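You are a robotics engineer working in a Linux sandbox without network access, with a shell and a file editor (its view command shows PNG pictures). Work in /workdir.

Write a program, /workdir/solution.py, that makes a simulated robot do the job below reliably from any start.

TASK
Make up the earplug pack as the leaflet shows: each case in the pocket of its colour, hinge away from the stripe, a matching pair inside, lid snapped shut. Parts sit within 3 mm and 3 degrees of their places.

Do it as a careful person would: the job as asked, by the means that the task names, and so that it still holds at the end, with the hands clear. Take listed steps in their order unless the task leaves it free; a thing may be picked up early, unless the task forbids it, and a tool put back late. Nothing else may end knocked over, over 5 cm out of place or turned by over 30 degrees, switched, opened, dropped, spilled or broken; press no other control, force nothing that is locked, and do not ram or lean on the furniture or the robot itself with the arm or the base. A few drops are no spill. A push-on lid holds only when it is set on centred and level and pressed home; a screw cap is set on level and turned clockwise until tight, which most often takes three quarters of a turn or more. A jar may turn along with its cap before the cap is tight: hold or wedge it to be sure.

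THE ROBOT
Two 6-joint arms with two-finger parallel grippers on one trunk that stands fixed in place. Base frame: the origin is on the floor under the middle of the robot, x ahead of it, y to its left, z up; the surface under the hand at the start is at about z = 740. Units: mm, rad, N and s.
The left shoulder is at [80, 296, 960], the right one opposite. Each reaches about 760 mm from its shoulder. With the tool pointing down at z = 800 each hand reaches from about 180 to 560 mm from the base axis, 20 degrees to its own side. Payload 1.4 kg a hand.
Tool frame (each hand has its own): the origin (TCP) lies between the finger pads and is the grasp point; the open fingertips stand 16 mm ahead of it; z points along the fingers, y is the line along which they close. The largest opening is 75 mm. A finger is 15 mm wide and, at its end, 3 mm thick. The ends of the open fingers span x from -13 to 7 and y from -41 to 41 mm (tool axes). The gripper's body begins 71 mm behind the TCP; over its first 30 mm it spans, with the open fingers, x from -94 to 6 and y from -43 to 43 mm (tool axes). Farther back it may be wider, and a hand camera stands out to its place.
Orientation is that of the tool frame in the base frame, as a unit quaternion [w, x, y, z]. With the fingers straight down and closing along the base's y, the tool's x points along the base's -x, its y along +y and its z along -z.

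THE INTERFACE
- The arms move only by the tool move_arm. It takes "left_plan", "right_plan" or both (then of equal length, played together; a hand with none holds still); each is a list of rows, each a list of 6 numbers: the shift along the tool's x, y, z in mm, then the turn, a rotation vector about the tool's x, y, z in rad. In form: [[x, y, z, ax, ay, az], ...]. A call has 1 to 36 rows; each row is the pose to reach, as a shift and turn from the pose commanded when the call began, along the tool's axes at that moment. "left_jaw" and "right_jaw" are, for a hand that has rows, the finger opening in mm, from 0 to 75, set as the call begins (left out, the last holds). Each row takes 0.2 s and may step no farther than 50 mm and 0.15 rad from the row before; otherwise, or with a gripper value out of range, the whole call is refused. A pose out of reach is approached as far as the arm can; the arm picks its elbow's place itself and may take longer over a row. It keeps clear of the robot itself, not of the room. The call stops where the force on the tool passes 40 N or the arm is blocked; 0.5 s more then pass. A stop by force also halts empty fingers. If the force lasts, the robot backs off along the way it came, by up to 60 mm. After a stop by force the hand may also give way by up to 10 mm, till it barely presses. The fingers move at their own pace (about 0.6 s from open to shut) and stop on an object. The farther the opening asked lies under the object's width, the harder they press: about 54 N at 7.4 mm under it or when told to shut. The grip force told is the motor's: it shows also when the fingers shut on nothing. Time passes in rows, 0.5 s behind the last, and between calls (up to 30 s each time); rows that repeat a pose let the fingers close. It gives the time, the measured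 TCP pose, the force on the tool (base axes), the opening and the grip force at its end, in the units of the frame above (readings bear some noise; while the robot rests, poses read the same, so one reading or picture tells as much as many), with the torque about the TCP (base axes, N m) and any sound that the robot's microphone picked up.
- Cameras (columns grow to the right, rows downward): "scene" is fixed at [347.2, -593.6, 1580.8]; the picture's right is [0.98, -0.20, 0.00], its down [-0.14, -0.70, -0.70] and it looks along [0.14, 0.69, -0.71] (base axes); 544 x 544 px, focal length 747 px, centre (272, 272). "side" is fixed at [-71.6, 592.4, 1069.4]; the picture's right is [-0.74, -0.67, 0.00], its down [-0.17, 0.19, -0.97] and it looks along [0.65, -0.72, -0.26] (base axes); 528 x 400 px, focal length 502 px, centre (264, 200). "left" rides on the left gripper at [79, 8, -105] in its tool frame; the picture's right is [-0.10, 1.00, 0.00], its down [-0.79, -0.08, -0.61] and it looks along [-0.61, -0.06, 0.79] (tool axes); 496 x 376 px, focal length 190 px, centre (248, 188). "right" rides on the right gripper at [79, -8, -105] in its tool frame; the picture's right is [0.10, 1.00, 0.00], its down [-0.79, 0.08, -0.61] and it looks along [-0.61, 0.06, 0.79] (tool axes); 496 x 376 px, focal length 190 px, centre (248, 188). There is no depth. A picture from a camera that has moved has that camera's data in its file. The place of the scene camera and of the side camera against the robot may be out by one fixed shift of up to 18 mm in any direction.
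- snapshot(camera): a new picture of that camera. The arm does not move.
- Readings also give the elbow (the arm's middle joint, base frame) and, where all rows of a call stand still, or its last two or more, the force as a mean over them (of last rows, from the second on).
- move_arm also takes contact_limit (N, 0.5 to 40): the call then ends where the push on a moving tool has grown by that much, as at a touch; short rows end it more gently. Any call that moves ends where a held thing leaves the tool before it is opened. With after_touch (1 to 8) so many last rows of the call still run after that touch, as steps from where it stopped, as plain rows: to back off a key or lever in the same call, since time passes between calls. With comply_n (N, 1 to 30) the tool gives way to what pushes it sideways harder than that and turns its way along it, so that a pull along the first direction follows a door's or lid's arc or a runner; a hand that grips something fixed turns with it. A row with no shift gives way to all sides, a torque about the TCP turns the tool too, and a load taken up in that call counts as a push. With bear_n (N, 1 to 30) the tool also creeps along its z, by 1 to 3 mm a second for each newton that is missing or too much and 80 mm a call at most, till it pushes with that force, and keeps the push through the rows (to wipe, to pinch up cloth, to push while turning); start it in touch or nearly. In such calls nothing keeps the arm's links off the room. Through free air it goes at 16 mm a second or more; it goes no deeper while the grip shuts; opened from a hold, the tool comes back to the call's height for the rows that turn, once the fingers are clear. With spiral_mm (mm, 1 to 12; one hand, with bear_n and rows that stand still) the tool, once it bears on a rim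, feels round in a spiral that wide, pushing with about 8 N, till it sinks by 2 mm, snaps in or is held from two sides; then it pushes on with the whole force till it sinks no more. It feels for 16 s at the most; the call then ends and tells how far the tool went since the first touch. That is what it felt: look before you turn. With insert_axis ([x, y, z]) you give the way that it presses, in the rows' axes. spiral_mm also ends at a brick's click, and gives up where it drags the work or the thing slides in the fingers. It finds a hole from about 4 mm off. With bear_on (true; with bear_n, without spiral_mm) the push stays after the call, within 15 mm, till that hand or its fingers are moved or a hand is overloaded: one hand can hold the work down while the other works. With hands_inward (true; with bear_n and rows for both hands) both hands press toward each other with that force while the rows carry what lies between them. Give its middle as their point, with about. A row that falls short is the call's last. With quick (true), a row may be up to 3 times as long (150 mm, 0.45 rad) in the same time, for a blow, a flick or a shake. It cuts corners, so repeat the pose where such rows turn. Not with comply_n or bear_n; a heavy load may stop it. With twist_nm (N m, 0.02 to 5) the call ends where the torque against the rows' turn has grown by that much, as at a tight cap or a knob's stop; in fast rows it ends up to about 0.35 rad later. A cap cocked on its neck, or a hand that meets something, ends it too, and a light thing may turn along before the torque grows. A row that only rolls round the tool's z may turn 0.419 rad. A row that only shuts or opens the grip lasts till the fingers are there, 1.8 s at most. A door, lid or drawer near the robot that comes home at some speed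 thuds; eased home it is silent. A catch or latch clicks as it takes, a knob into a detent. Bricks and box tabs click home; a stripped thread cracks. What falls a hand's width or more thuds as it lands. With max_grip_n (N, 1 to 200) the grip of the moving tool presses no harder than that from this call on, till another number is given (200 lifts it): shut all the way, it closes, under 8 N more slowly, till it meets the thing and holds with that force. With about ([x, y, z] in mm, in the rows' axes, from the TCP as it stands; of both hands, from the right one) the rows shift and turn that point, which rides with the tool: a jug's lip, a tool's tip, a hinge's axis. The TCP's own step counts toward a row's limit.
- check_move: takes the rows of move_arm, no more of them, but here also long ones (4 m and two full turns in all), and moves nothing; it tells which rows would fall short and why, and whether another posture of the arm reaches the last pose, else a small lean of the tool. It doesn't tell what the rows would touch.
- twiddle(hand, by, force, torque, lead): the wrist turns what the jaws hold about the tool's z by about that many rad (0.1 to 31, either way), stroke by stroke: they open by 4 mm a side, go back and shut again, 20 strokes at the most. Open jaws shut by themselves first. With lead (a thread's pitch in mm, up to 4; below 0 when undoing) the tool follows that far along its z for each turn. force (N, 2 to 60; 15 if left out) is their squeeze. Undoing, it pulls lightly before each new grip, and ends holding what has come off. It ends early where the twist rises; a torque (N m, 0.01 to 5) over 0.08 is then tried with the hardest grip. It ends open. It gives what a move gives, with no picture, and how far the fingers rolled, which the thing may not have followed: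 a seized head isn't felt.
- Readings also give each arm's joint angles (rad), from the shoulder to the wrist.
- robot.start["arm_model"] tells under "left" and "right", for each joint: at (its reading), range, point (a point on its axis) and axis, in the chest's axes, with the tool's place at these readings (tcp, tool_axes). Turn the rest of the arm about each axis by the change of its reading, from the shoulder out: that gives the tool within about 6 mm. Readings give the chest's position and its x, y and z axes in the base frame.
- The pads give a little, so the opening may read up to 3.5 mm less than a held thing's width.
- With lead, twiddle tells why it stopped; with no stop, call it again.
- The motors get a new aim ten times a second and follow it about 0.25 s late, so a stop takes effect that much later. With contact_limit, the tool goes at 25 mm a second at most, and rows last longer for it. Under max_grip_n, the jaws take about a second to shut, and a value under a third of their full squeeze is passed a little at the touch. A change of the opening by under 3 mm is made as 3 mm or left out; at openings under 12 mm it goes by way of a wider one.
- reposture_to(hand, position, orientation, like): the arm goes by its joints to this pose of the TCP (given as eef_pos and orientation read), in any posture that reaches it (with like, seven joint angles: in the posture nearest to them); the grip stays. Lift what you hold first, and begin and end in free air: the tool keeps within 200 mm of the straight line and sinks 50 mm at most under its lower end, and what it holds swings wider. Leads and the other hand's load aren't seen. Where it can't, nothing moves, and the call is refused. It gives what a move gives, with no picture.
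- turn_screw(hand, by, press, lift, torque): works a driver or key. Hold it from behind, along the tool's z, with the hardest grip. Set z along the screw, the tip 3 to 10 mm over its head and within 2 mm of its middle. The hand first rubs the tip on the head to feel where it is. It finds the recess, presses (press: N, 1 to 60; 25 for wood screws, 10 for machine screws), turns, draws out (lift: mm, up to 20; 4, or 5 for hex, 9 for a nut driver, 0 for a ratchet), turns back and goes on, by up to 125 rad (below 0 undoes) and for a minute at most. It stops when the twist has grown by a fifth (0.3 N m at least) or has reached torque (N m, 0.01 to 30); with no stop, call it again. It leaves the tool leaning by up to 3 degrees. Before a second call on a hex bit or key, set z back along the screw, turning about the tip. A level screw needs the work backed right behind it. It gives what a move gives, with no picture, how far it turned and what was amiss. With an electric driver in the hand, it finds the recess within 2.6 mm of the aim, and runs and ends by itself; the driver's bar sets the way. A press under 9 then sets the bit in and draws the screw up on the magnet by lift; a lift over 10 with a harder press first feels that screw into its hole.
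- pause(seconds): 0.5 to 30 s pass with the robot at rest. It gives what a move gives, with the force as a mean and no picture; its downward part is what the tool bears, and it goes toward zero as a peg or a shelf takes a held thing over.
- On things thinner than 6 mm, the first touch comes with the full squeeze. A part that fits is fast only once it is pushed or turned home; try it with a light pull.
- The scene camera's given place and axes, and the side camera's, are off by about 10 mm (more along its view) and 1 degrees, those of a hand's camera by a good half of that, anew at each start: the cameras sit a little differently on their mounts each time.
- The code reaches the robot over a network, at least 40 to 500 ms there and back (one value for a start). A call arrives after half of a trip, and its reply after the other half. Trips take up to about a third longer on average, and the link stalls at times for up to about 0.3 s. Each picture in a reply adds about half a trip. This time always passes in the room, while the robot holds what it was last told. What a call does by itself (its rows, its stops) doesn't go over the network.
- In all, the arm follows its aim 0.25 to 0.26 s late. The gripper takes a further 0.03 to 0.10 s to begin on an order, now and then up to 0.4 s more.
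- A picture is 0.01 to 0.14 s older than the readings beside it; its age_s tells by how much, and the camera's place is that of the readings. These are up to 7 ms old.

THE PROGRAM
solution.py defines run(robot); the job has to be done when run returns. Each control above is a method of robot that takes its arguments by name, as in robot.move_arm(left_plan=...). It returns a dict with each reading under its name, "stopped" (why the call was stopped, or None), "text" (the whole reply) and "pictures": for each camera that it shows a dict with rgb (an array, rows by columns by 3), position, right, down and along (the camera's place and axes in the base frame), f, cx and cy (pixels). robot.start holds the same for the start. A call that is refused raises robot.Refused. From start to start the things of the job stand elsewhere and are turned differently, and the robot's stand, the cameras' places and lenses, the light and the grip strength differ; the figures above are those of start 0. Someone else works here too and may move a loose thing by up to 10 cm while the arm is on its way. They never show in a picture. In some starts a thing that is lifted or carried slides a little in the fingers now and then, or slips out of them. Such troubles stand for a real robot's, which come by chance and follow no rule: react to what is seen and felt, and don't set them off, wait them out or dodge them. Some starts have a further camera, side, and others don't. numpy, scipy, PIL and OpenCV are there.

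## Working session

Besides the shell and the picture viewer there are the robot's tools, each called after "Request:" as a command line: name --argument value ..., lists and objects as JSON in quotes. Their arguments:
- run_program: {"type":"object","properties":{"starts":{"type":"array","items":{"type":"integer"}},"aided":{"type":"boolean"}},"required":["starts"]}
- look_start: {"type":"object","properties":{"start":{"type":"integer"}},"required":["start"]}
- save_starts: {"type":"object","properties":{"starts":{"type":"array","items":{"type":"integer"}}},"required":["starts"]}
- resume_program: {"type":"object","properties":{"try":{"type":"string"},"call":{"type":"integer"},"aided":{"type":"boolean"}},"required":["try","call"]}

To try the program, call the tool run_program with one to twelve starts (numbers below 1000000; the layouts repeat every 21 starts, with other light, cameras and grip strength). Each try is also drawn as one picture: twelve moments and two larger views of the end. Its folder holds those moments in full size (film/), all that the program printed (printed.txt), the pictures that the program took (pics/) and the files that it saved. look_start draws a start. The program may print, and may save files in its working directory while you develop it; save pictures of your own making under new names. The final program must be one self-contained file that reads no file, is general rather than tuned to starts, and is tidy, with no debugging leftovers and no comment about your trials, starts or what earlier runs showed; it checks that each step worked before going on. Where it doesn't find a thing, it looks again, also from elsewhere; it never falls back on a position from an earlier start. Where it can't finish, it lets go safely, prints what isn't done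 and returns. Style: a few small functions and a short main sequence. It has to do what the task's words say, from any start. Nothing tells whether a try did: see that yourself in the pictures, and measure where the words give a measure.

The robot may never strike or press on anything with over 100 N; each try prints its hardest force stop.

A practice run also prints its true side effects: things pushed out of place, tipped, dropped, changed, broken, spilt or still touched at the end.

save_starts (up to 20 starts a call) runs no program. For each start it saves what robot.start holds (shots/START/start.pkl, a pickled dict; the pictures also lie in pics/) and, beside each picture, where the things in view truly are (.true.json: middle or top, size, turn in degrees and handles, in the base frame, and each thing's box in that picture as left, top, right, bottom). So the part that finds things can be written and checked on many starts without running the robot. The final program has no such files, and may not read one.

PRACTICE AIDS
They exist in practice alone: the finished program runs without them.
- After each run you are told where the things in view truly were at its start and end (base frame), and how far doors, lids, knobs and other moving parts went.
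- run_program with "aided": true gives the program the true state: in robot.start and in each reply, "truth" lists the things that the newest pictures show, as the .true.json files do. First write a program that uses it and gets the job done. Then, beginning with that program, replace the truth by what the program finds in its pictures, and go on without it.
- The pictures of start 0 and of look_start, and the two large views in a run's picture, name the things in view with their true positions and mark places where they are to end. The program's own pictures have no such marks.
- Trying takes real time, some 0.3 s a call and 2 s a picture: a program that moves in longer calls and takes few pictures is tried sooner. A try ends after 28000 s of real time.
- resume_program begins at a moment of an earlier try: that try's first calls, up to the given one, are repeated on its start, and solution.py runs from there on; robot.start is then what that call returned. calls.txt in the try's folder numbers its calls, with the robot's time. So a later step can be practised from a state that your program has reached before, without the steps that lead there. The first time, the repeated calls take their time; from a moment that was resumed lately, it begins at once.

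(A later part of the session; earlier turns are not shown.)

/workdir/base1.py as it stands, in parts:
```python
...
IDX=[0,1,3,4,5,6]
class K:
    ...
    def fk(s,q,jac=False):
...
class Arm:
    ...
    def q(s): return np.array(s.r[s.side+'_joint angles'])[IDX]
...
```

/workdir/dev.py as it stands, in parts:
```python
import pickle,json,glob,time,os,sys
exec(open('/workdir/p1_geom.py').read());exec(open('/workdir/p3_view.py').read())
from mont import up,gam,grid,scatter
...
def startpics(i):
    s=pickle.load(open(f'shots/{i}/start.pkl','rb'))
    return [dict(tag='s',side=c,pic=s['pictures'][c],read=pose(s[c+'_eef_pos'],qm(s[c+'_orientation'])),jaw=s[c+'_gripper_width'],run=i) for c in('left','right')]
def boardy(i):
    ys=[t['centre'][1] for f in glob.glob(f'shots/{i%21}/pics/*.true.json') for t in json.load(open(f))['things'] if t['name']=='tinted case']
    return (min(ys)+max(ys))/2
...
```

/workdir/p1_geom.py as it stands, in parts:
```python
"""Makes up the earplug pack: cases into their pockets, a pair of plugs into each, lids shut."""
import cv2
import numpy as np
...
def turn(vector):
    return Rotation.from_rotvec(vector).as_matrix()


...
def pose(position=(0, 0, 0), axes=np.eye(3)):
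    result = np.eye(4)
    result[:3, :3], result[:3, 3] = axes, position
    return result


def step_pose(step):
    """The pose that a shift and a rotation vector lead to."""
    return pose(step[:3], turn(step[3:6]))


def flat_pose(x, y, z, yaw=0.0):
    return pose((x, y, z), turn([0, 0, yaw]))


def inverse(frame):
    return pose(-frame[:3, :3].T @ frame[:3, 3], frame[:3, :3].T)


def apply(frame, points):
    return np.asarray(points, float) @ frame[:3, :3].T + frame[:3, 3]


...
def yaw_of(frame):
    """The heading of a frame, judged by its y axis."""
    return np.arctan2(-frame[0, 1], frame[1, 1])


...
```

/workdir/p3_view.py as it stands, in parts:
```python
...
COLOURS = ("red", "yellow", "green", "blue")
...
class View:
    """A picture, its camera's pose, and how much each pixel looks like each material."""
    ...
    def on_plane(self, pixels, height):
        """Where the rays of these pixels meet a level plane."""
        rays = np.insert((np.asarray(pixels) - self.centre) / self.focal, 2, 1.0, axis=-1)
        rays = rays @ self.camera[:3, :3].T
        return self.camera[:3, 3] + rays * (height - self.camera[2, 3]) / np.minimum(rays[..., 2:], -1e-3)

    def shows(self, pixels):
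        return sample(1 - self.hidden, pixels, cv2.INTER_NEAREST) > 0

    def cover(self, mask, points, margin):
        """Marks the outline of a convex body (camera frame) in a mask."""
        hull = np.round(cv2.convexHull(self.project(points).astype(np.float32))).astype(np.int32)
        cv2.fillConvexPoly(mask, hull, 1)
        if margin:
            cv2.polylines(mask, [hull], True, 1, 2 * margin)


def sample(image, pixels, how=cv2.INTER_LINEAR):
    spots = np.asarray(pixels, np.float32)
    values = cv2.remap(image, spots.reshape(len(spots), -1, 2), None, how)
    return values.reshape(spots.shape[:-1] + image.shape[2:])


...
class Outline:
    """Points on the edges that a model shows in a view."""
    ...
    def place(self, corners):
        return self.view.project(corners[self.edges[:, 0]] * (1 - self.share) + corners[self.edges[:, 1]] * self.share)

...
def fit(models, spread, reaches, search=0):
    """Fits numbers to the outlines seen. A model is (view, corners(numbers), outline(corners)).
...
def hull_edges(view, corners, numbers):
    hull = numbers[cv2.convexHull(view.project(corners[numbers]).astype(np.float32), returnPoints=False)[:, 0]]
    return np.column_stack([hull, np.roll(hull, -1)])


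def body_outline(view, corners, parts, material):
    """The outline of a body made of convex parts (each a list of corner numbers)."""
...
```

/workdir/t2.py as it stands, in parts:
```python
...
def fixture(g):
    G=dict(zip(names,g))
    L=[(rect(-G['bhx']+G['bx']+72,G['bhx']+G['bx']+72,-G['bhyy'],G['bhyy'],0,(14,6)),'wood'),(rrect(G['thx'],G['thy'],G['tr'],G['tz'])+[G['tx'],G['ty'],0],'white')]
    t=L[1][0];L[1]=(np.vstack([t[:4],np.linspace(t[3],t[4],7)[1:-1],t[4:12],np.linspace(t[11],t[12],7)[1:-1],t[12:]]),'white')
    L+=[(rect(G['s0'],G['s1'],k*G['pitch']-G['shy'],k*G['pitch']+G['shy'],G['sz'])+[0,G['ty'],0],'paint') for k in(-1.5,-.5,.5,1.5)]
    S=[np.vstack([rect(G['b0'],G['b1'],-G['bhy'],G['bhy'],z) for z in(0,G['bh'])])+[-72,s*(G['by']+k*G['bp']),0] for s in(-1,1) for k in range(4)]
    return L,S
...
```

View /workdir/v/a.png

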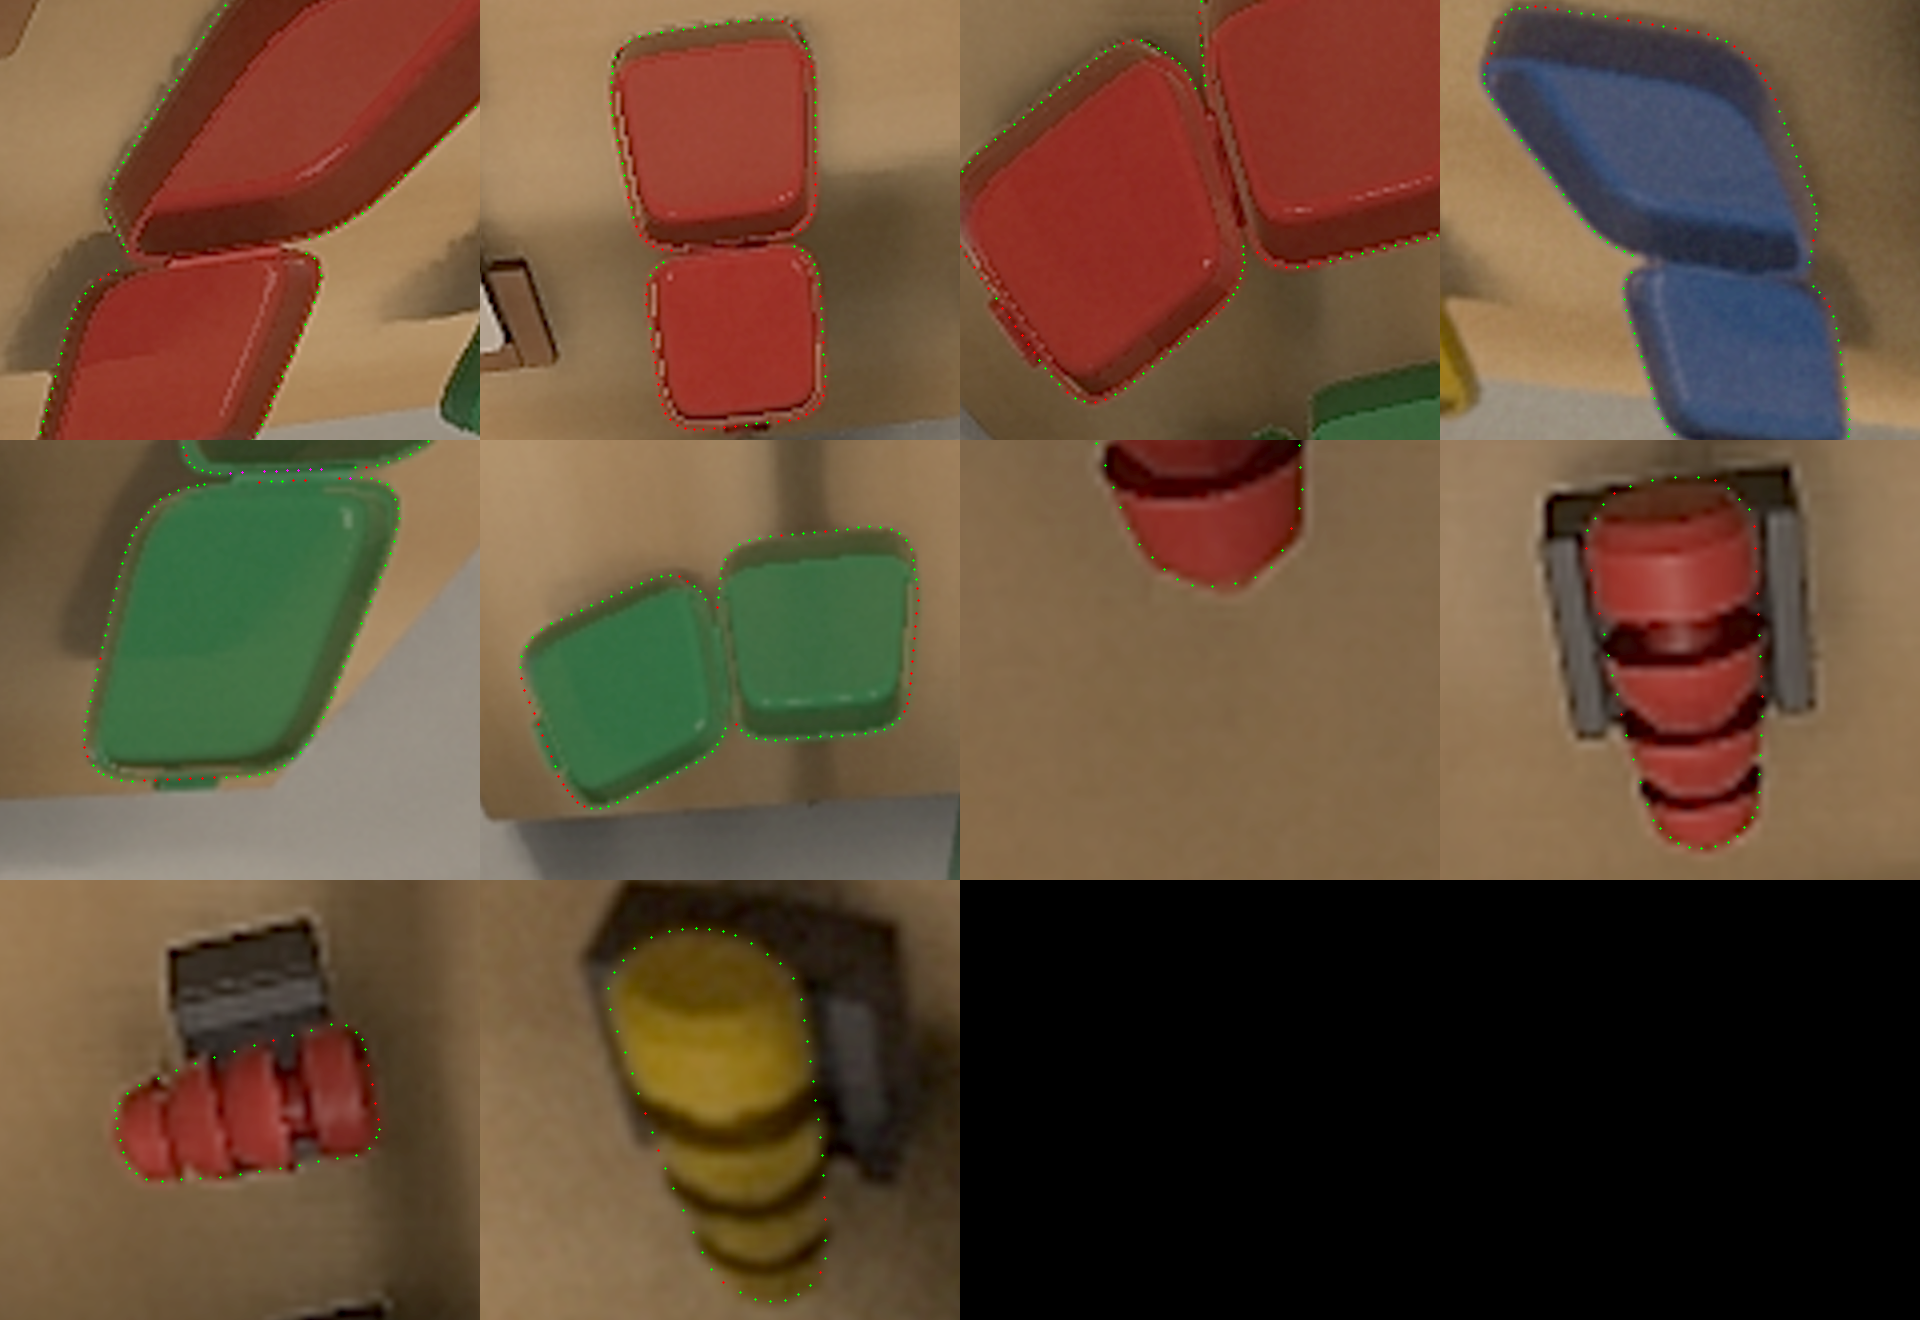

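```bash
cd /workdir && cat > p2_shapes.py <<'EOF'


# ---------------------------------------------------------------- shapes
# The board's frame has its origin in the middle of the board's top, with x towards the leaflet.
# A case has its origin under its middle and its hinge at +x; a plug has its tip at +x.

BOARD_HEIGHT, TABLE = 751.0, -11.0
BOARD_HALF = np.array([109.3, 278.9])
TRAY_X, TRAY_HALF, TRAY_TOP = 30.0, np.array([33.25, 114.2]), 7.8
POCKET_X, POCKET_YS, POCKET_FLOOR = 35.0, (82.5, 27.5, -27.5, -82.5), 3.5
STRIPE_X = 5.9
STANDS = np.array([(-72.0, side * (60.0 + 48 * k)) for side in (1, -1) for k in range(4)])
STAND_TOP, PLUG_ON_STAND, PLUG_RADIUS = 10.9, 14.5, 5.7
CASE_HALF, CASE_HEIGHT, CASE_FLOOR, LID_DEPTH = 17.4, 10.3, 1.2, 5.7
HINGE = np.array([17.9, 0, CASE_HEIGHT])
LID_OPEN = np.radians(146)


def oblong(half_x, half_y, z, pieces=(1, 1)):
    """The corners of a level rectangle, clockwise from above, with its sides cut into pieces."""
    ends = np.array([(-half_x, -half_y, z), (-half_x, half_y, z), (half_x, half_y, z), (half_x, -half_y, z)])
    return np.vstack([np.linspace(ends[k - 1], ends[k], pieces[(k + 1) % 2], endpoint=False) for k in range(4)])


def rounded_square(half, radius, z):
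    angles = np.radians([90 * quarter + 30 * k for quarter in range(4) for k in range(4)])
    centres = (half - radius) * np.repeat([(1, 1), (-1, 1), (-1, -1), (1, -1)], 4, axis=0)
    return np.column_stack([centres + radius * np.column_stack([np.cos(angles), np.sin(angles)]), np.full(16, z)])


def fixture_shape():
    """The board, tray, stripes and plug stands: corners, edges, what lies inside those, stands."""
    loops = [(oblong(*BOARD_HALF, 0, (14, 6)) - [0.4, 0, 0], "wood"),
             (oblong(*TRAY_HALF, TRAY_TOP, (6, 2)) + [TRAY_X, 0, 0], "white")]
    loops += [(oblong(4.97, 16.95, TRAY_TOP + 0.1) + [STRIPE_X, y, 0], "paint") for y in POCKET_YS]
    corners, edges, inside = [], [], []
    for loop, material in loops:
        numbers = len(corners) + np.arange(len(loop))
        edges += zip(numbers, np.roll(numbers, -1))
        inside += [material] * len(loop)
        corners += list(loop)
    stands = len(corners) + np.arange(8 * len(STANDS)).reshape(-1, 8)
    for x, y in STANDS:
        corners += list(np.vstack([oblong(6.8, 9.3, z) for z in (0, STAND_TOP)]) + [x - 2.6, y, 0])
    return np.array(corners), np.array(edges), np.array(inside), stands


FIXTURE, FIXTURE_EDGES, FIXTURE_INSIDE, STAND_PARTS = fixture_shape()
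CASE_BODY = np.vstack([rounded_square(CASE_HALF - cut, 7 - cut, z) for cut, z in ((1, 0), (0, 1.5), (0, CASE_HEIGHT))])
CASE_LID = np.vstack([rounded_square(CASE_HALF - cut, 7 - cut, CASE_HEIGHT + z)
                      for cut, z in ((0, 0), (0, LID_DEPTH - 1.5), (1.2, LID_DEPTH))])
PLUG = np.array([(x, radius * np.cos(angle), radius * np.sin(angle)) for angle in np.arange(16) * np.pi / 8
                 for x, radius in ((-12.1, 4.4), (-10.5, 5.9), (-3.5, 5.6), (2.1, 5.3), (9.2, 4.3), (10.9, 2.9))])

# A finger's outline in the tool's frame: down its outer edge, over the tip and up its far edge.
FINGER = np.array([(6, 15.8, -32), (6, 11.6, -22), (6, 7.4, -12), (6, 5.3, -1), (6, 4.0, 6), (6, 2.8, 13), (6, 1.95, 16),
                   (6, 0, 16), (-5.2, 0, 16), (-10.8, 0, 10), (-17.1, 0, 3), (-22.5, 0, -5), (-37.5, 0, -28)]) + [0, 0.4, 0]
FINGER_ROOT = np.array([(6, 0, -12), (6, 7.8, -12), (-27, 0, -12), (6, 27, -55), (6, 0, -55), (-60, 0, -55)])
PALM = np.array([(x, y, z) for x in (-94, 6) for y in (-65, 65) for z in (-50, -75)])
FINGERTIP = np.array([6.0, 0, 16])


def both_fingers(corners, opening):
    finger = corners + [0, opening / 2, 0]
    return finger * [1, -1, 1], finger[::-1]


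@dataclass(eq=False)
class Thing:
    """A case or a plug, and its pose on the board."""
    kind: str
    colour: str
    pose: np.ndarray
    lid: float = LID_OPEN

    def __str__(self):
        return f"{self.colour} {self.kind}"

    def parts(self):
        return [np.arange(96)] if self.kind == "plug" else [np.arange(48), np.arange(48, 96)]

    def corners(self, lid_change=0.0):
        if self.kind == "plug":
            return PLUG
        return np.vstack([CASE_BODY, (CASE_LID - HINGE) @ turn([0, self.lid + lid_change, 0]).T + HINGE])
EOF
sed -i 's/^import cv2$/from dataclasses import dataclass, replace\nfrom itertools import product\n\nimport cv2/' p1_geom.py
cat > p4_find.py <<'EOF'


# ---------------------------------------------------------------- finding things in a picture


def hide_hand(view, mount, opening):
    to_camera = inverse(mount)
    for part in both_fingers(FINGER[2:-1], opening) + both_fingers(FINGER_ROOT, opening) + (PALM,):
        view.cover(view.hidden, apply(to_camera, part), 1)


def with_things_hidden(view, things):
    result = copy(view)
    result.hidden = view.hidden.copy()
    for thing in things:
        corners = apply(inverse(view.camera) @ thing.pose, thing.corners())
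        for part in thing.parts() if corners[:, 2].min() > 20 else []:
            view.cover(result.hidden, corners[part], 1)
    return result


def fit_mount(mount, shots):
    """Corrects the camera's pose on the hand by the fingers, seen in (view, opening) shots."""
    steps = np.column_stack([np.arange(len(FINGER) - 1), np.arange(1, len(FINGER))])
    edges = np.vstack([steps, steps + len(FINGER)])

    def model(view, opening):
        fingers = np.vstack(both_fingers(FINGER, opening))
        return (view, lambda numbers: apply(inverse(mount @ step_pose(numbers)), fingers),
                lambda corners: Outline(view, corners, edges, np.full(len(edges), "dark")))

    numbers, share, _ = fit([model(*shot) for shot in shots], [5, 5, 8, 0.008, 0.008, 0.008], [8, 6, 4, 3, 2], 20)
    return mount @ step_pose(numbers), share


def board_pattern(x, y):
    """How much wood, and how much paint, speaks for the board at these points of its frame."""
    def within(centre_x, centre_y, half):
        return (np.abs(x - centre_x) < half[0]) & (np.abs(y - centre_y) < half[1])

    wood = 2.0 * within(0, 0, BOARD_HALF) - within(0, 0, BOARD_HALF + 30) - 4.0 * within(TRAY_X, 0, TRAY_HALF)
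    paint = sum(6.0 * within(STRIPE_X, pocket_y, (9, 20)) for pocket_y in POCKET_YS)
    return wood, paint


def rough_board_pose(view):
    """Where the board lies in the frame that the view's camera is given in."""
    cell = 5.0
    xs, ys = np.arange(0, 1000, cell), np.arange(-750, 750, cell)
    points = np.stack(np.meshgrid(xs, ys, [BOARD_HEIGHT], indexing="ij"), axis=-1)[:, :, 0]
    pixels = view.pixels(points)
    seen = view.shows(pixels) & (apply(inverse(view.camera), points)[..., 2] > 50)
    maps = [(2 * sample(view.looks["wood"], pixels) - 1) * seen, sample(view.looks["paint"], pixels) * seen]
    x, y = np.meshgrid(np.arange(-54, 55) * cell, np.arange(-70, 71) * cell, indexing="ij")
    found = []
    for yaw in np.radians(np.arange(-30, 31, 3)):
        pattern = board_pattern(x * np.cos(yaw) + y * np.sin(yaw), y * np.cos(yaw) - x * np.sin(yaw))
        score = sum(cv2.matchTemplate(layer, weights.astype(np.float32), cv2.TM_CCORR) for layer, weights in zip(maps, pattern))
        row, column = np.unravel_index(np.argmax(score), score.shape)
        found.append((score.max(), xs[row + 54], ys[column + 70], yaw))
    _, x, y, yaw = max(found)
    return flat_pose(x, y, BOARD_HEIGHT, yaw)


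def fit_camera(view, root, doubt):
    """Fits the camera's pose to the fixture. The step from its believed pose is root @ numbers."""
    def corners_for(numbers):
        return apply(inverse(view.camera @ step_pose(root @ numbers)), FIXTURE)

    def outline_of(corners):
        stands = [hull_edges(view, corners, part)[:, ::-1] for part in STAND_PARTS if corners[part, 2].min() > 20]
        edges = np.vstack([FIXTURE_EDGES] + stands)
        return Outline(view, corners, edges, np.append(FIXTURE_INSIDE, ["wood"] * (len(edges) - len(FIXTURE_EDGES))))

    reaches = [reach for reach in (14, 10, 8, 6) if reach < 2 * doubt] + [5, 3, 2]
    return fit([(view, corners_for, outline_of)], np.ones(6), reaches, 30 if doubt > 6 else 0)


def overlap(view, thing):
    """The share of a thing's outline that its colour fills, less the share that spills round it."""
    corners = apply(inverse(view.camera) @ thing.pose, thing.corners())
    if corners[:, 2].min() < 20:
        return 0.0
    inner, outer = np.zeros_like(view.hidden), np.zeros_like(view.hidden)
    for part in thing.parts():
        view.cover(inner, corners[part], 0)
        view.cover(outer, corners[part], 4)
    look, seen = view.looks[thing.colour], view.hidden == 0
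    inside, around = (inner > 0) & seen, (outer > inner) & seen
    return float((look[inside].sum() - look[around].sum()) / max(inside.sum(), 30))


def fit_thing(view, thing, spread, search=0):
    """Fits a thing's pose and lid; spread tells how far each may be off. Gives it and its share."""
    start = inverse(view.camera) @ thing.pose

    def corners_for(numbers):
        return apply(start @ step_pose(numbers), thing.corners(numbers[6]))

    def outline_of(corners):
        return body_outline(view, corners, thing.parts(), thing.colour + " tint")

    reaches = [6, 4, 3, 2] if search else [4, 3, 2]
    numbers, share, _ = fit([(view, corners_for, outline_of)], np.maximum(spread, 1e-4), reaches, search)
    return replace(thing, pose=thing.pose @ step_pose(numbers), lid=thing.lid + numbers[6]), share
EOF
sed -i 's/^from dataclasses import/from copy import copy\nfrom dataclasses import/' p1_geom.py
python - <<'EOF'
s=open('/workdir/dev.py').read()
s=s.replace("exec(open('/workdir/p1_geom.py').read());exec(open('/workdir/p3_view.py').read())","for _f in ('p1_geom','p2_shapes','p3_view','p4_find'): exec(compile(open(f'/workdir/{_f}.py').read(),_f+'.py','exec'))")
open('/workdir/dev.py','w').write(s)
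EOF
cat > t7.py <<'EOF'
from dev import *
out=[]
for i in range(0,40):
  for h in startpics(i):
    t=time.time();v=View(h['pic']);m,sh=fit_mount(inverse(h['read'])@v.camera,[(v,h['jaw'])]);v.camera=h['read']@m;hide_hand(v,m,h['jaw'])
    B=rough_board_pose(v);v.camera=inverse(B)@v.camera;t1=time.time()
    root=np.diag([20,20,15,.06,.06,.06]);x,s2,cov=fit_camera(v,root,30)
    out.append(f"{i}{h['side'][0]} y{h['read'][1,3]-boardy(i):.0f} m{sh:.2f} ({B[0,3]-510:.0f},{B[1,3]-boardy(i):.0f},{np.degrees(yaw_of(B)):.0f}) {s2:.2f}")
print(' | '.join(out),t1-t,time.time()-t1)
EOF
python t7.py
```

```text
0l y159 m1.00 (10,-15,-0) 0.88 | 0r y-512 m1.00 (20,10,-6) 0.75 | 1l y152 m1.00 (-5,-45,-3) 0.83 | 1r y-144 m1.00 (-10,10,-0) 0.84 | 2l y147 m0.98 (-15,0,-0) 0.84 | 2r y-511 m0.98 (35,-25,-6) 0.73 | 3l y444 m0.94 (10,-45,3) 0.61 | 3r y-483 m0.92 (-50,-80,6) 0.53 | 4l y179 m0.99 (-5,-20,-3) 0.86 | 4r y-109 m1.00 (5,-5,3) 0.87 | 5l y112 m0.99 (0,5,6) 0.86 | 5r y-119 m1.00 (0,-5,-3) 0.86 | 6l y96 m0.95 (15,-10,3) 0.87 | 6r y-480 m0.95 (-5,25,-3) 0.78 | 7l y166 m1.00 (-20,0,-0) 0.87 | 7r y-145 m1.00 (5,30,-3) 0.84 | 8l y158 m1.00 (-15,0,-3) 0.86 | 8r y-115 m0.98 (15,25,-0) 0.90 | 9l y136 m0.99 (-20,25,-0) 0.84 | 9r y-148 m1.00 (0,5,-3) 0.84 | 10l y474 m0.95 (15,-15,3) 0.69 | 10r y-450 m1.00 (-15,-10,3) 0.75 | 11l y444 m0.97 (35,-65,6) 0.58 | 11r y-126 m0.99 (-15,-10,3) 0.89 | 12l y442 m0.96 (15,0,3) 0.67 | 12r y-480 m0.98 (25,5,-3) 0.76 | 13l y112 m1.00 (-10,10,-0) 0.84 | 13r y-481 m1.00 (-5,15,-3) 0.82 | 14l y105 m0.98 (5,-20,3) 0.86 | 14r y-171 m1.00 (0,30,3) 0.87 | 15l y185 m1.00 (-20,10,-0) 0.82 | 15r y-509 m0.93 (5,-5,-3) 0.76 | 16l y124 m0.97 (0,-20,-3) 0.85 | 16r y-121 m0.99 (0,15,-3) 0.90 | 17l y154 m0.99 (-10,10,-0) 0.81 | 17r y-481 m0.99 (10,10,-3) 0.77 | 18l y146 m0.99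 (-35,-20,-3) 0.87 | 18r y-510 m0.95 (0,20,-3) 0.78 | 19l y166 m1.00 (10,-10,-3) 0.87 | 19r y-482 m0.96 (-45,-10,3) 0.77 | 20l y186 m1.00 (0,-15,-3) 0.90 | 20r y-147 m1.00 (-10,10,-0) 0.84 | 21l y140 m0.97 (15,-55,-3) 0.89 | 21r y-173 m0.98 (-15,-25,-3) 0.86 | 22l y154 m1.00 (-5,-35,-3) 0.85 | 22r y-448 m0.98 (0,15,-3) 0.74 | 23l y411 m0.92 (-10,-5,-0) 0.77 | 23r y-513 m0.96 (35,-15,-6) 0.79 | 24l y105 m0.98 (-20,5,-0) 0.87 | 24r y-482 m0.96 (-50,-75,6) 0.58 | 25l y504 m0.78 (-10,-10,-3) 0.79 | 25r y-418 m0.96 (-15,-50,3) 0.54 | 26l y165 m1.00 (10,-5,6) 0.88 | 26r y-482 m0.97 (5,-5,-3) 0.75 | 27l y179 m1.00 (25,-10,3) 0.89 | 27r y-151 m1.00 (-10,5,-0) 0.87 | 28l y442 m0.88 (-5,-25,-0) 0.73 | 28r y-479 m0.98 (10,10,-3) 0.76 | 29l y101 m1.00 (-10,5,-3) 0.83 | 29r y-132 m0.99 (15,30,3) 0.86 | 30l y444 m0.90 (10,5,3) 0.71 | 30r y-164 m1.00 (0,5,-3) 0.83 | 31l y476 m0.95 (20,0,3) 0.72 | 31r y-451 m0.98 (-20,-10,3) 0.78 | 32l y443 m0.98 (30,-50,6) 0.56 | 32r y-481 m0.98 (-25,10,-0) 0.81 | 33l y444 m0.95 (15,-10,3) 0.69 | 33r y-480 m0.97 (30,0,-3) 0.76 | 34l y167 m0.98 (-10,10,-0) 0.85 | 34r y-481 m0.95 (-10,5,3) 0.78 | 35l y107 m0.98 (5,-10,3) 0.85 | 35r y-151 m0.97 (5,45,3) 0.86 | 36l y411 m0.91 (20,-60,6) 0.56 | 36r y-176 m1.00 (-5,-10,-0) 0.86 | 37l y445 m0.93 (-20,-5,-3) 0.76 | 37r y-483 m1.00 (40,40,-6) 0.80 | 38l y442 m0.95 (-25,15,-0) 0.75 | 38r y-483 m0.97 (10,20,-3) 0.81 | 39l y104 m0.97 (-40,-10,-3) 0.86 | 39r y-510 m0.95 (-5,15,-3) 0.76 0.19662189483642578 0.059221506118774414
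```

```bash
cd /workdir && cat >> p4_find.py <<'EOF'


def rest_height(kind, x, y):
    """The height of the origin of a thing that lies at this place."""
    lift = PLUG_RADIUS if kind == "plug" else 0.0
    to_pocket = max(abs(x - POCKET_X), min(abs(y - pocket_y) for pocket_y in POCKET_YS))
    if kind == "plug" and np.all(np.abs(STANDS - [x, y]) < [10, 8], axis=1).any():
        return PLUG_ON_STAND
    if to_pocket < (14 if kind == "plug" else 2.5):
        return POCKET_FLOOR + (CASE_FLOOR + lift if kind == "plug" else 0)
    if np.all(np.abs([x - TRAY_X, y]) < TRAY_HALF):
        return TRAY_TOP + lift
    return lift + (0.0 if np.all(np.abs([x, y]) < BOARD_HALF) else TABLE)


def fit_lying(view, thing, search=0):
    """Fits a thing that lies level. Gives it and how well it matches the picture."""
    thing, share = fit_thing(view, thing, [6, 6, 0, 0, 0, 0.15, 0.05], search)
    return thing, min(overlap(view, thing), 0.5 + share / 2)


def guesses(view, kind, colour, pixel):
    """Ways in which a thing could lie so that the middle of its colour shows at a pixel."""
    middle = np.array([17.0, 0, 10] if kind == "case" else [-1.0, 0, 0])
    places = [(*STANDS[0],), (POCKET_X, POCKET_YS[0]), (STRIPE_X, 0), (-50, 0), (-200, 0)]
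    for height, yaw in product({rest_height(kind, *place) for place in places}, np.radians(np.arange(0, 360, 20))):
        x, y, _ = view.on_plane(pixel, height + middle[2]) - turn([0, 0, yaw]) @ middle
        if rest_height(kind, x, y) == height:
            yield Thing(kind, colour, flat_pose(x, y, height, yaw))


def spot_things(view, kind, colour):
    """All things of a kind and colour that a view shows, each with how well it matches."""
    mask = (view.looks[colour] > 0.4) & (view.hidden == 0)
    mask = cv2.morphologyEx(mask.astype(np.uint8), cv2.MORPH_CLOSE, np.ones((3, 3)))
    _, _, sizes, middles = cv2.connectedComponentsWithStats(mask)
    smallest, largest = (700, 4000) if kind == "case" else (50, 520)
    found = []
    for size, pixel in zip(sizes[1:, cv2.CC_STAT_AREA], middles[1:]):
        point = view.on_plane(pixel, TRAY_TOP)
        area = size * (apply(inverse(view.camera), point)[2] / view.focal) ** 2
        on_stripe = abs(point[0] - STRIPE_X) < 4 and min(abs(point[1] - y) for y in POCKET_YS) < 6
        if smallest < area < largest and -220 < point[0] < 135 and abs(point[1]) < 380 and not on_stripe:
            ranked = sorted(guesses(view, kind, colour, pixel), key=lambda guess: -overlap(view, guess))
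            fits = [fit_lying(view, guess) for guess in ranked[:4]]
            found += sorted(fits, key=lambda fitted: -fitted[1] - 0.03 * np.cos(yaw_of(fitted[0].pose)))[:1]
    return [(thing, match) for thing, match in found if match > GOOD_MATCH]


def stripe_colour(view, pocket_y):
    """The colour of a pocket's stripe, or None where the view doesn't show it."""
    pixels = view.pixels([(STRIPE_X, pocket_y + shift, TRAY_TOP) for shift in np.linspace(-12, 12, 9)])
    shares = {colour: np.mean(sample(view.looks[colour], pixels) * view.shows(pixels)) for colour in COLOURS}
    best = max(shares, key=shares.get)
    return best if shares[best] > 0.3 else None
EOF
sed -i 's/^# ---------------------------------------------------------------- finding things in a picture$/&\n\nGOOD_MATCH = 0.35/' p4_find.py
cat > t7.py <<'EOF'
from dev import *
NOM=[('case','green',25,235),('case','red',25,165),('case','blue',25,-165),('case','yellow',25,-235)]+[('plug',c,-72,y) for c,y in zip('blue red green yellow green red blue yellow'.split(),(204,156,108,60,-60,-108,-156,-204))]
for i in range(0,14):
  for h in startpics(i):
    if abs(h['read'][1,3]-boardy(i))>200: continue
    v=View(h['pic']);m,sh=fit_mount(inverse(h['read'])@v.camera,[(v,h['jaw'])]);v.camera=h['read']@m;hide_hand(v,m,h['jaw'])
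    B=rough_board_pose(v);v.camera=inverse(B)@v.camera;t1=time.time()
    root=np.diag([20,20,15,.06,.06,.06]);x,s2,cov=fit_camera(v,root,30);v.camera=v.camera@step_pose(root@x)
    o=[]
    for k in('case','plug'):
      for c in COLOURS:
        for t,mt in spot_things(v,k,c):
            d=min((np.hypot(t.pose[0,3]-n[2],t.pose[1,3]-n[3]) for n in NOM if n[:2]==(k,c)))
            o.append(f'{k[0]}{c[0]} {mt:.2f} {d:.1f} {np.degrees(yaw_of(t.pose)):.0f}'+(f' !!{t.pose[:3,3].round()}' if d>6 else ''))
    print(i,h['side'][0],''.join((stripe_colour(v,y) or '-')[0] for y in POCKET_YS),' | '.join(o),round(time.time()-t1,1))
EOF
python t7.py
```

```text
0 l r--b cr 0.83 1.7 -3 | cy 0.82 0.5 0 | cg 0.65 0.7 -1 | cb 0.68 2.1 8 | pr 0.79 2.5 2 | pr 0.74 0.8 -2 | py 0.67 11.0 -2 !![ -67. -214.    6.] | pg 0.52 2.2 4 | pg 0.53 1.0 -1 | pb 0.55 1.6 -3 | pb 0.56 10.4 -12 !![ -67. -165.    6.] 0.9
1 l r--b cr 0.76 1.0 -1 | cy 0.80 0.6 -0 | cg 0.71 0.5 -0 | cb 0.76 5.1 12 | pr 0.65 1.5 -2 | pr 0.66 0.6 -1 | py 0.47 2.6 1 | py 0.53 11.5 -1 !![ -67. -214.    6.] | pg 0.58 1.4 2 | pg 0.57 3.5 -17 | pb 0.65 1.1 -4 | pb 0.67 10.3 -14 !![ -67. -165.    6.] 0.7
1 r ---b cr 0.74 1.2 -1 | cy 0.78 0.9 -0 | cg 0.63 3.2 -11 | cb 0.68 1.7 3 | pr 0.58 3.2 -2 | pr 0.59 2.7 15 | py 0.54 3.5 2 | py 0.60 2.8 0 | pg 0.48 3.1 -2 | pg 0.45 3.5 17 | pb 0.54 2.6 0 | pb 0.53 9.1 16 !![-68. 212.   6.] 0.7
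2 l ---- cr 0.75 1.5 2 | cy 0.79 0.8 -0 | cg 0.68 2.0 -0 | cb 0.56 1.4 0 | pr 0.72 1.7 1 | pr 0.61 1.8 -3 | py 0.67 1.9 0 | py 0.75 9.8 -16 !![ -68. -213.    6.] | pg 0.45 1.8 4 | pg 0.43 2.7 -14 | pb 0.52 1.8 -4 | pb 0.45 8.3 -15 !![ -68. -163.    6.] 0.7
4 l ---b cr 0.73 1.5 -1 | cy 0.79 1.1 3 | cg 0.64 1.7 2 | cb 0.63 3.1 8 | pr 0.62 2.0 5 | pr 0.61 2.1 -13 | py 0.70 9.9 -17 !![ -68. -213.    6.] | pg 0.47 1.8 4 | pg 0.51 3.3 -17 | pb 0.53 2.1 -1 | pb 0.50 8.2 162 !![ -70. -164.    6.] 0.4
4 r --gb cr 0.75 3.6 -12 | cg 0.59 3.6 -15 | cb 0.63 1.6 -2 | pr 0.57 1.8 0 | pr 0.55 1.5 3 | py 0.63 1.9 3 | py 0.58 1.9 13 | pg 0.45 1.9 -4 | pg 0.41 2.6 15 | pb 0.54 2.0 4 | pb 0.45 8.3 15 !![-68. 211.   6.] 0.4
5 l ---- cr 0.69 1.6 -1 | cy 0.75 0.2 -1 | pr 0.59 1.7 -3 | pr 0.47 3.3 -15 | py 0.58 2.5 4 | py 0.61 2.9 -1 | pg 0.39 1.8 0 | pb 0.44 6.1 -141 !![-77. 201.  15.] | pb 0.42 90.5 160 !![  17. -172.    6.] 0.4
5 r ---b cr 0.62 13.5 -180 !![ 38. 163.  -0.] | cg 0.59 2.9 -14 | cb 0.62 1.5 -0 | pr 0.60 2.0 -3 | pr 0.63 2.1 13 | py 0.62 3.6 3 | py 0.66 2.6 1 | pg 0.44 2.3 -3 | pg 0.41 2.5 15 | pb 0.49 2.3 13 | pb 0.43 6.8 37 !![-70. 211.   6.] 0.4
6 l ryg- cr 0.81 0.6 -1 | pr 0.71 2.9 -3 | pr 0.65 1.0 -0 | py 0.56 3.1 1 | py 0.65 9.4 -3 !![ -68. -212.    6.] | pg 0.58 1.3 0 | pg 0.36 7.4 -140 !![-78. -56.  14.] | pb 0.52 2.7 -17 0.4
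7 l r-gb cr 0.76 1.4 -3 | cy 0.80 0.7 -0 | cg 0.64 1.1 -1 | cb 0.62 4.7 10 | pr 0.71 1.6 4 | pr 0.66 1.3 -3 | py 0.70 2.3 1 | py 0.68 9.8 -15 !![ -68. -213.    6.] | pg 0.52 2.0 4 | pg 0.47 1.9 -12 | pb 0.54 1.9 -6 | pb 0.54 9.7 -11 !![ -67. -165.    6.] 0.9
7 r ---- cr 0.76 1.5 -1 | cy 0.81 1.5 -2 | cg 0.56 4.1 -12 | cb 0.57 1.7 -0 | pr 0.62 2.8 -3 | pr 0.63 8.1 15 !![-68. 163.   6.] | py 0.62 3.0 3 | py 0.69 3.5 16 | pg 0.43 2.2 -2 | pg 0.38 5.1 36 | pb 0.44 2.7 -0 | pb 0.40 6.5 38 !![-70. 210.   6.] 0.6
8 l r-gb cr 0.77 2.3 5 | cy 0.78 0.8 3 | cg 0.70 5.3 -10 | cb 0.64 0.7 0 | pr 0.71 1.1 1 | pr 0.61 1.1 -4 | py 0.58 2.3 3 | py 0.56 9.0 -18 !![ -69. -212.    6.] | pg 0.53 1.5 5 | pg 0.53 1.2 -2 | pb 0.60 1.5 -4 | pb 0.57 1.5 -13 0.5
8 r --gb cy 0.69 2.4 -1 | cg 0.67 1.8 -5 | cb 0.71 1.2 -0 | pr 0.67 2.7 -3 | pr 0.68 0.9 2 | pr 0.47 91.0 81 !![ 17. 173.   6.] | py 0.55 2.8 -1 | py 0.63 2.1 -1 | pg 0.53 2.2 -5 | pg 0.51 2.0 13 | pb 0.55 1.5 2 | pb 0.60 10.3 11 !![-67. 213.   6.] 0.5
9 l r--- cr 0.74 0.8 -0 | cy 0.80 3.1 8 | cg 0.64 2.0 1 | cb 0.60 19.0 157 !![  44. -167.   -0.] | pr 0.63 1.9 0 | pr 0.56 3.7 -17 | py 0.56 3.0 2 | py 0.68 2.5 -17 | pg 0.42 3.4 -19 | pg 0.40 2.4 17 | pb 0.54 2.3 -3 | pb 0.39 2.6 -15 0.5
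9 r ---b cr 0.55 19.3 -140 !![ 43. 173.  -0.] | cy 0.79 1.5 -2 | cg 0.56 2.9 -3 | cb 0.61 2.0 -4 | pr 0.53 3.1 -4 | pr 0.50 2.3 3 | py 0.62 3.1 2 | py 0.56 5.0 17 | pg 0.40 3.4 15 | pb 0.45 2.8 -1 | pb 0.42 6.6 37 !![-69. 210.   6.] 0.5
11 r --gb cr 0.64 12.8 -179 !![ 38. 163.  -0.] | cg 0.60 1.3 -1 | cb 0.63 1.7 -2 | pr 0.66 3.3 -3 | pr 0.65 1.1 3 | py 0.66 1.8 1 | pg 0.46 2.3 -3 | pg 0.44 2.9 17 | pb 0.51 2.4 3 | pb 0.50 9.4 14 !![-67. 212.   6.] 0.6
13 l ---- cr 0.73 1.8 3 | cy 0.77 0.3 -0 | pr 0.63 2.0 -4 | pr 0.56 3.9 -16 | py 0.53 2.5 5 | py 0.49 5.7 -18 | pb 0.41 91.5 -120 !![  18. -171.    6.] 0.6
```

```bash
cd /workdir && python - <<'EOF'
import pickle,numpy as np
s=pickle.load(open('shots/0/start.pkl','rb'))
print({k:(v if k not in('pictures','text','arm_model') else '..') for k,v in s.items()})
print({k:v for k,v in s['arm_model']['left'].items() if k not in('point','axis','range')}, [k for k in s['arm_model']])
from base1 import *
from scipy.optimize import least_squares
# stiffness from force readings
A=[];B=[]
for run in('007_start0','007_start18','006_start0','006_start3','005_start0'):
    L=pickle.load(open(f'runs/{run}/log.pkl','rb'));k={x:K(L[0]['arm_model'][x]) for x in('left','right')}
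    for d in L[1:]:
        if 'qs' not in d or d['stopped']: continue
        x=d['side'];q=np.array(d[x+'_joint angles'])[IDX];J=k[x].fk(q,True)[2]
        A.append(d['qs'][-1]-q);B.append(J[:3].T@np.array(d[x+'_force'])/1000+J[3:].T@np.array(d[x+'_wrist_torque']))
A=np.array(A);B=np.array(B);print(len(A))
for j in range(6):
    p=np.polyfit(A[:,j],B[:,j],1);print(j,p,np.std(A[:,j]),np.std(B[:,j]-np.polyval(p,A[:,j])))
for q3 in (2.2,2.4,2.6,2.8,3.0):
    kk=k['left'];q=kk.at.copy();q[2]=q3;p,R,J=kk.fk(q,True);print(q3,np.linalg.norm(np.cross(J[3:,1],J[:3,1]-J[:3,3])))
EOF
```

```text
{'stopped': None, 'text': '..', 'clock': 0.0, 'left_eef_pos': [316.1, 239.2, 963.9], 'left_orientation': [0.003, 0.004, 1.0, 0.005], 'left_force': [-0.6, 0.2, -0.7], 'left_wrist_torque': [0.03, -0.03, -0.02], 'left_gripper_width': 74.9, 'left_grip_force': 0.0, 'left_joint angles': [0.208, 0.129, 0.0, 1.752, 1.258, 1.581, 0.199], 'left_elbow': [113.1, 289.1, 1222.0], 'right_eef_pos': [286.2, -432.2, 1010.4], 'right_orientation': [-0.001, 0.005, 1.0, -0.003], 'right_force': [-0.3, 0.4, 1.5], 'right_wrist_torque': [0.0, 0.01, -0.01], 'right_gripper_width': 74.9, 'right_grip_force': 0.1, 'right_joint angles': [-0.454, 0.112, 0.0, 1.585, 1.442, 1.578, -0.443], 'right_elbow': [105.0, -322.0, 1222.0], 'chest position': [0.1, 0.0, 960.0], 'chest axes': [[1.0, 0.0004, 0.0], [-0.0004, 1.0, 0.0], [0.0, 0.0, 1.0]], 'pictures': '..', 'arm_model': '..'}
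{'at': [0.20752, 0.12863, 0.0, 1.75144, 1.25803, 1.58144, 0.19844], 'slides': [False, False, False, False, False, False, False], 'tcp': [316.1, 239.0, 3.9], 'tool_axes': [[-0.9999, 0.009, -0.0054], [0.0089, 0.9999, 0.0097], [0.0055, 0.0096, -0.9999]]} ['left', 'right']
520
0 [-3.99357354e+01  1.06758429e-02] 0.0025488696489478152 0.26039764494278134
1 [-17.40639206  -0.06822824] 0.0025558274005500004 0.5884198359291097
2 [-85.56718007  -0.20057282] 0.005513340457671036 0.8292271237080971
3 [-13.09220093  -0.13004644] 0.00568145731654789 0.6442534324943935
4 [-2.86464252e+00 -1.50585668e-03] 0.00431791069841348 0.09763454320368022
5 [-3.82115722  0.01289482] 0.005048212150552357 0.06546229685433637
2.2 287.70746963684627
2.4 243.5316991096203
2.6 196.9492382511581
2.8 148.4504808871112
3.0 98.59586548177037
```

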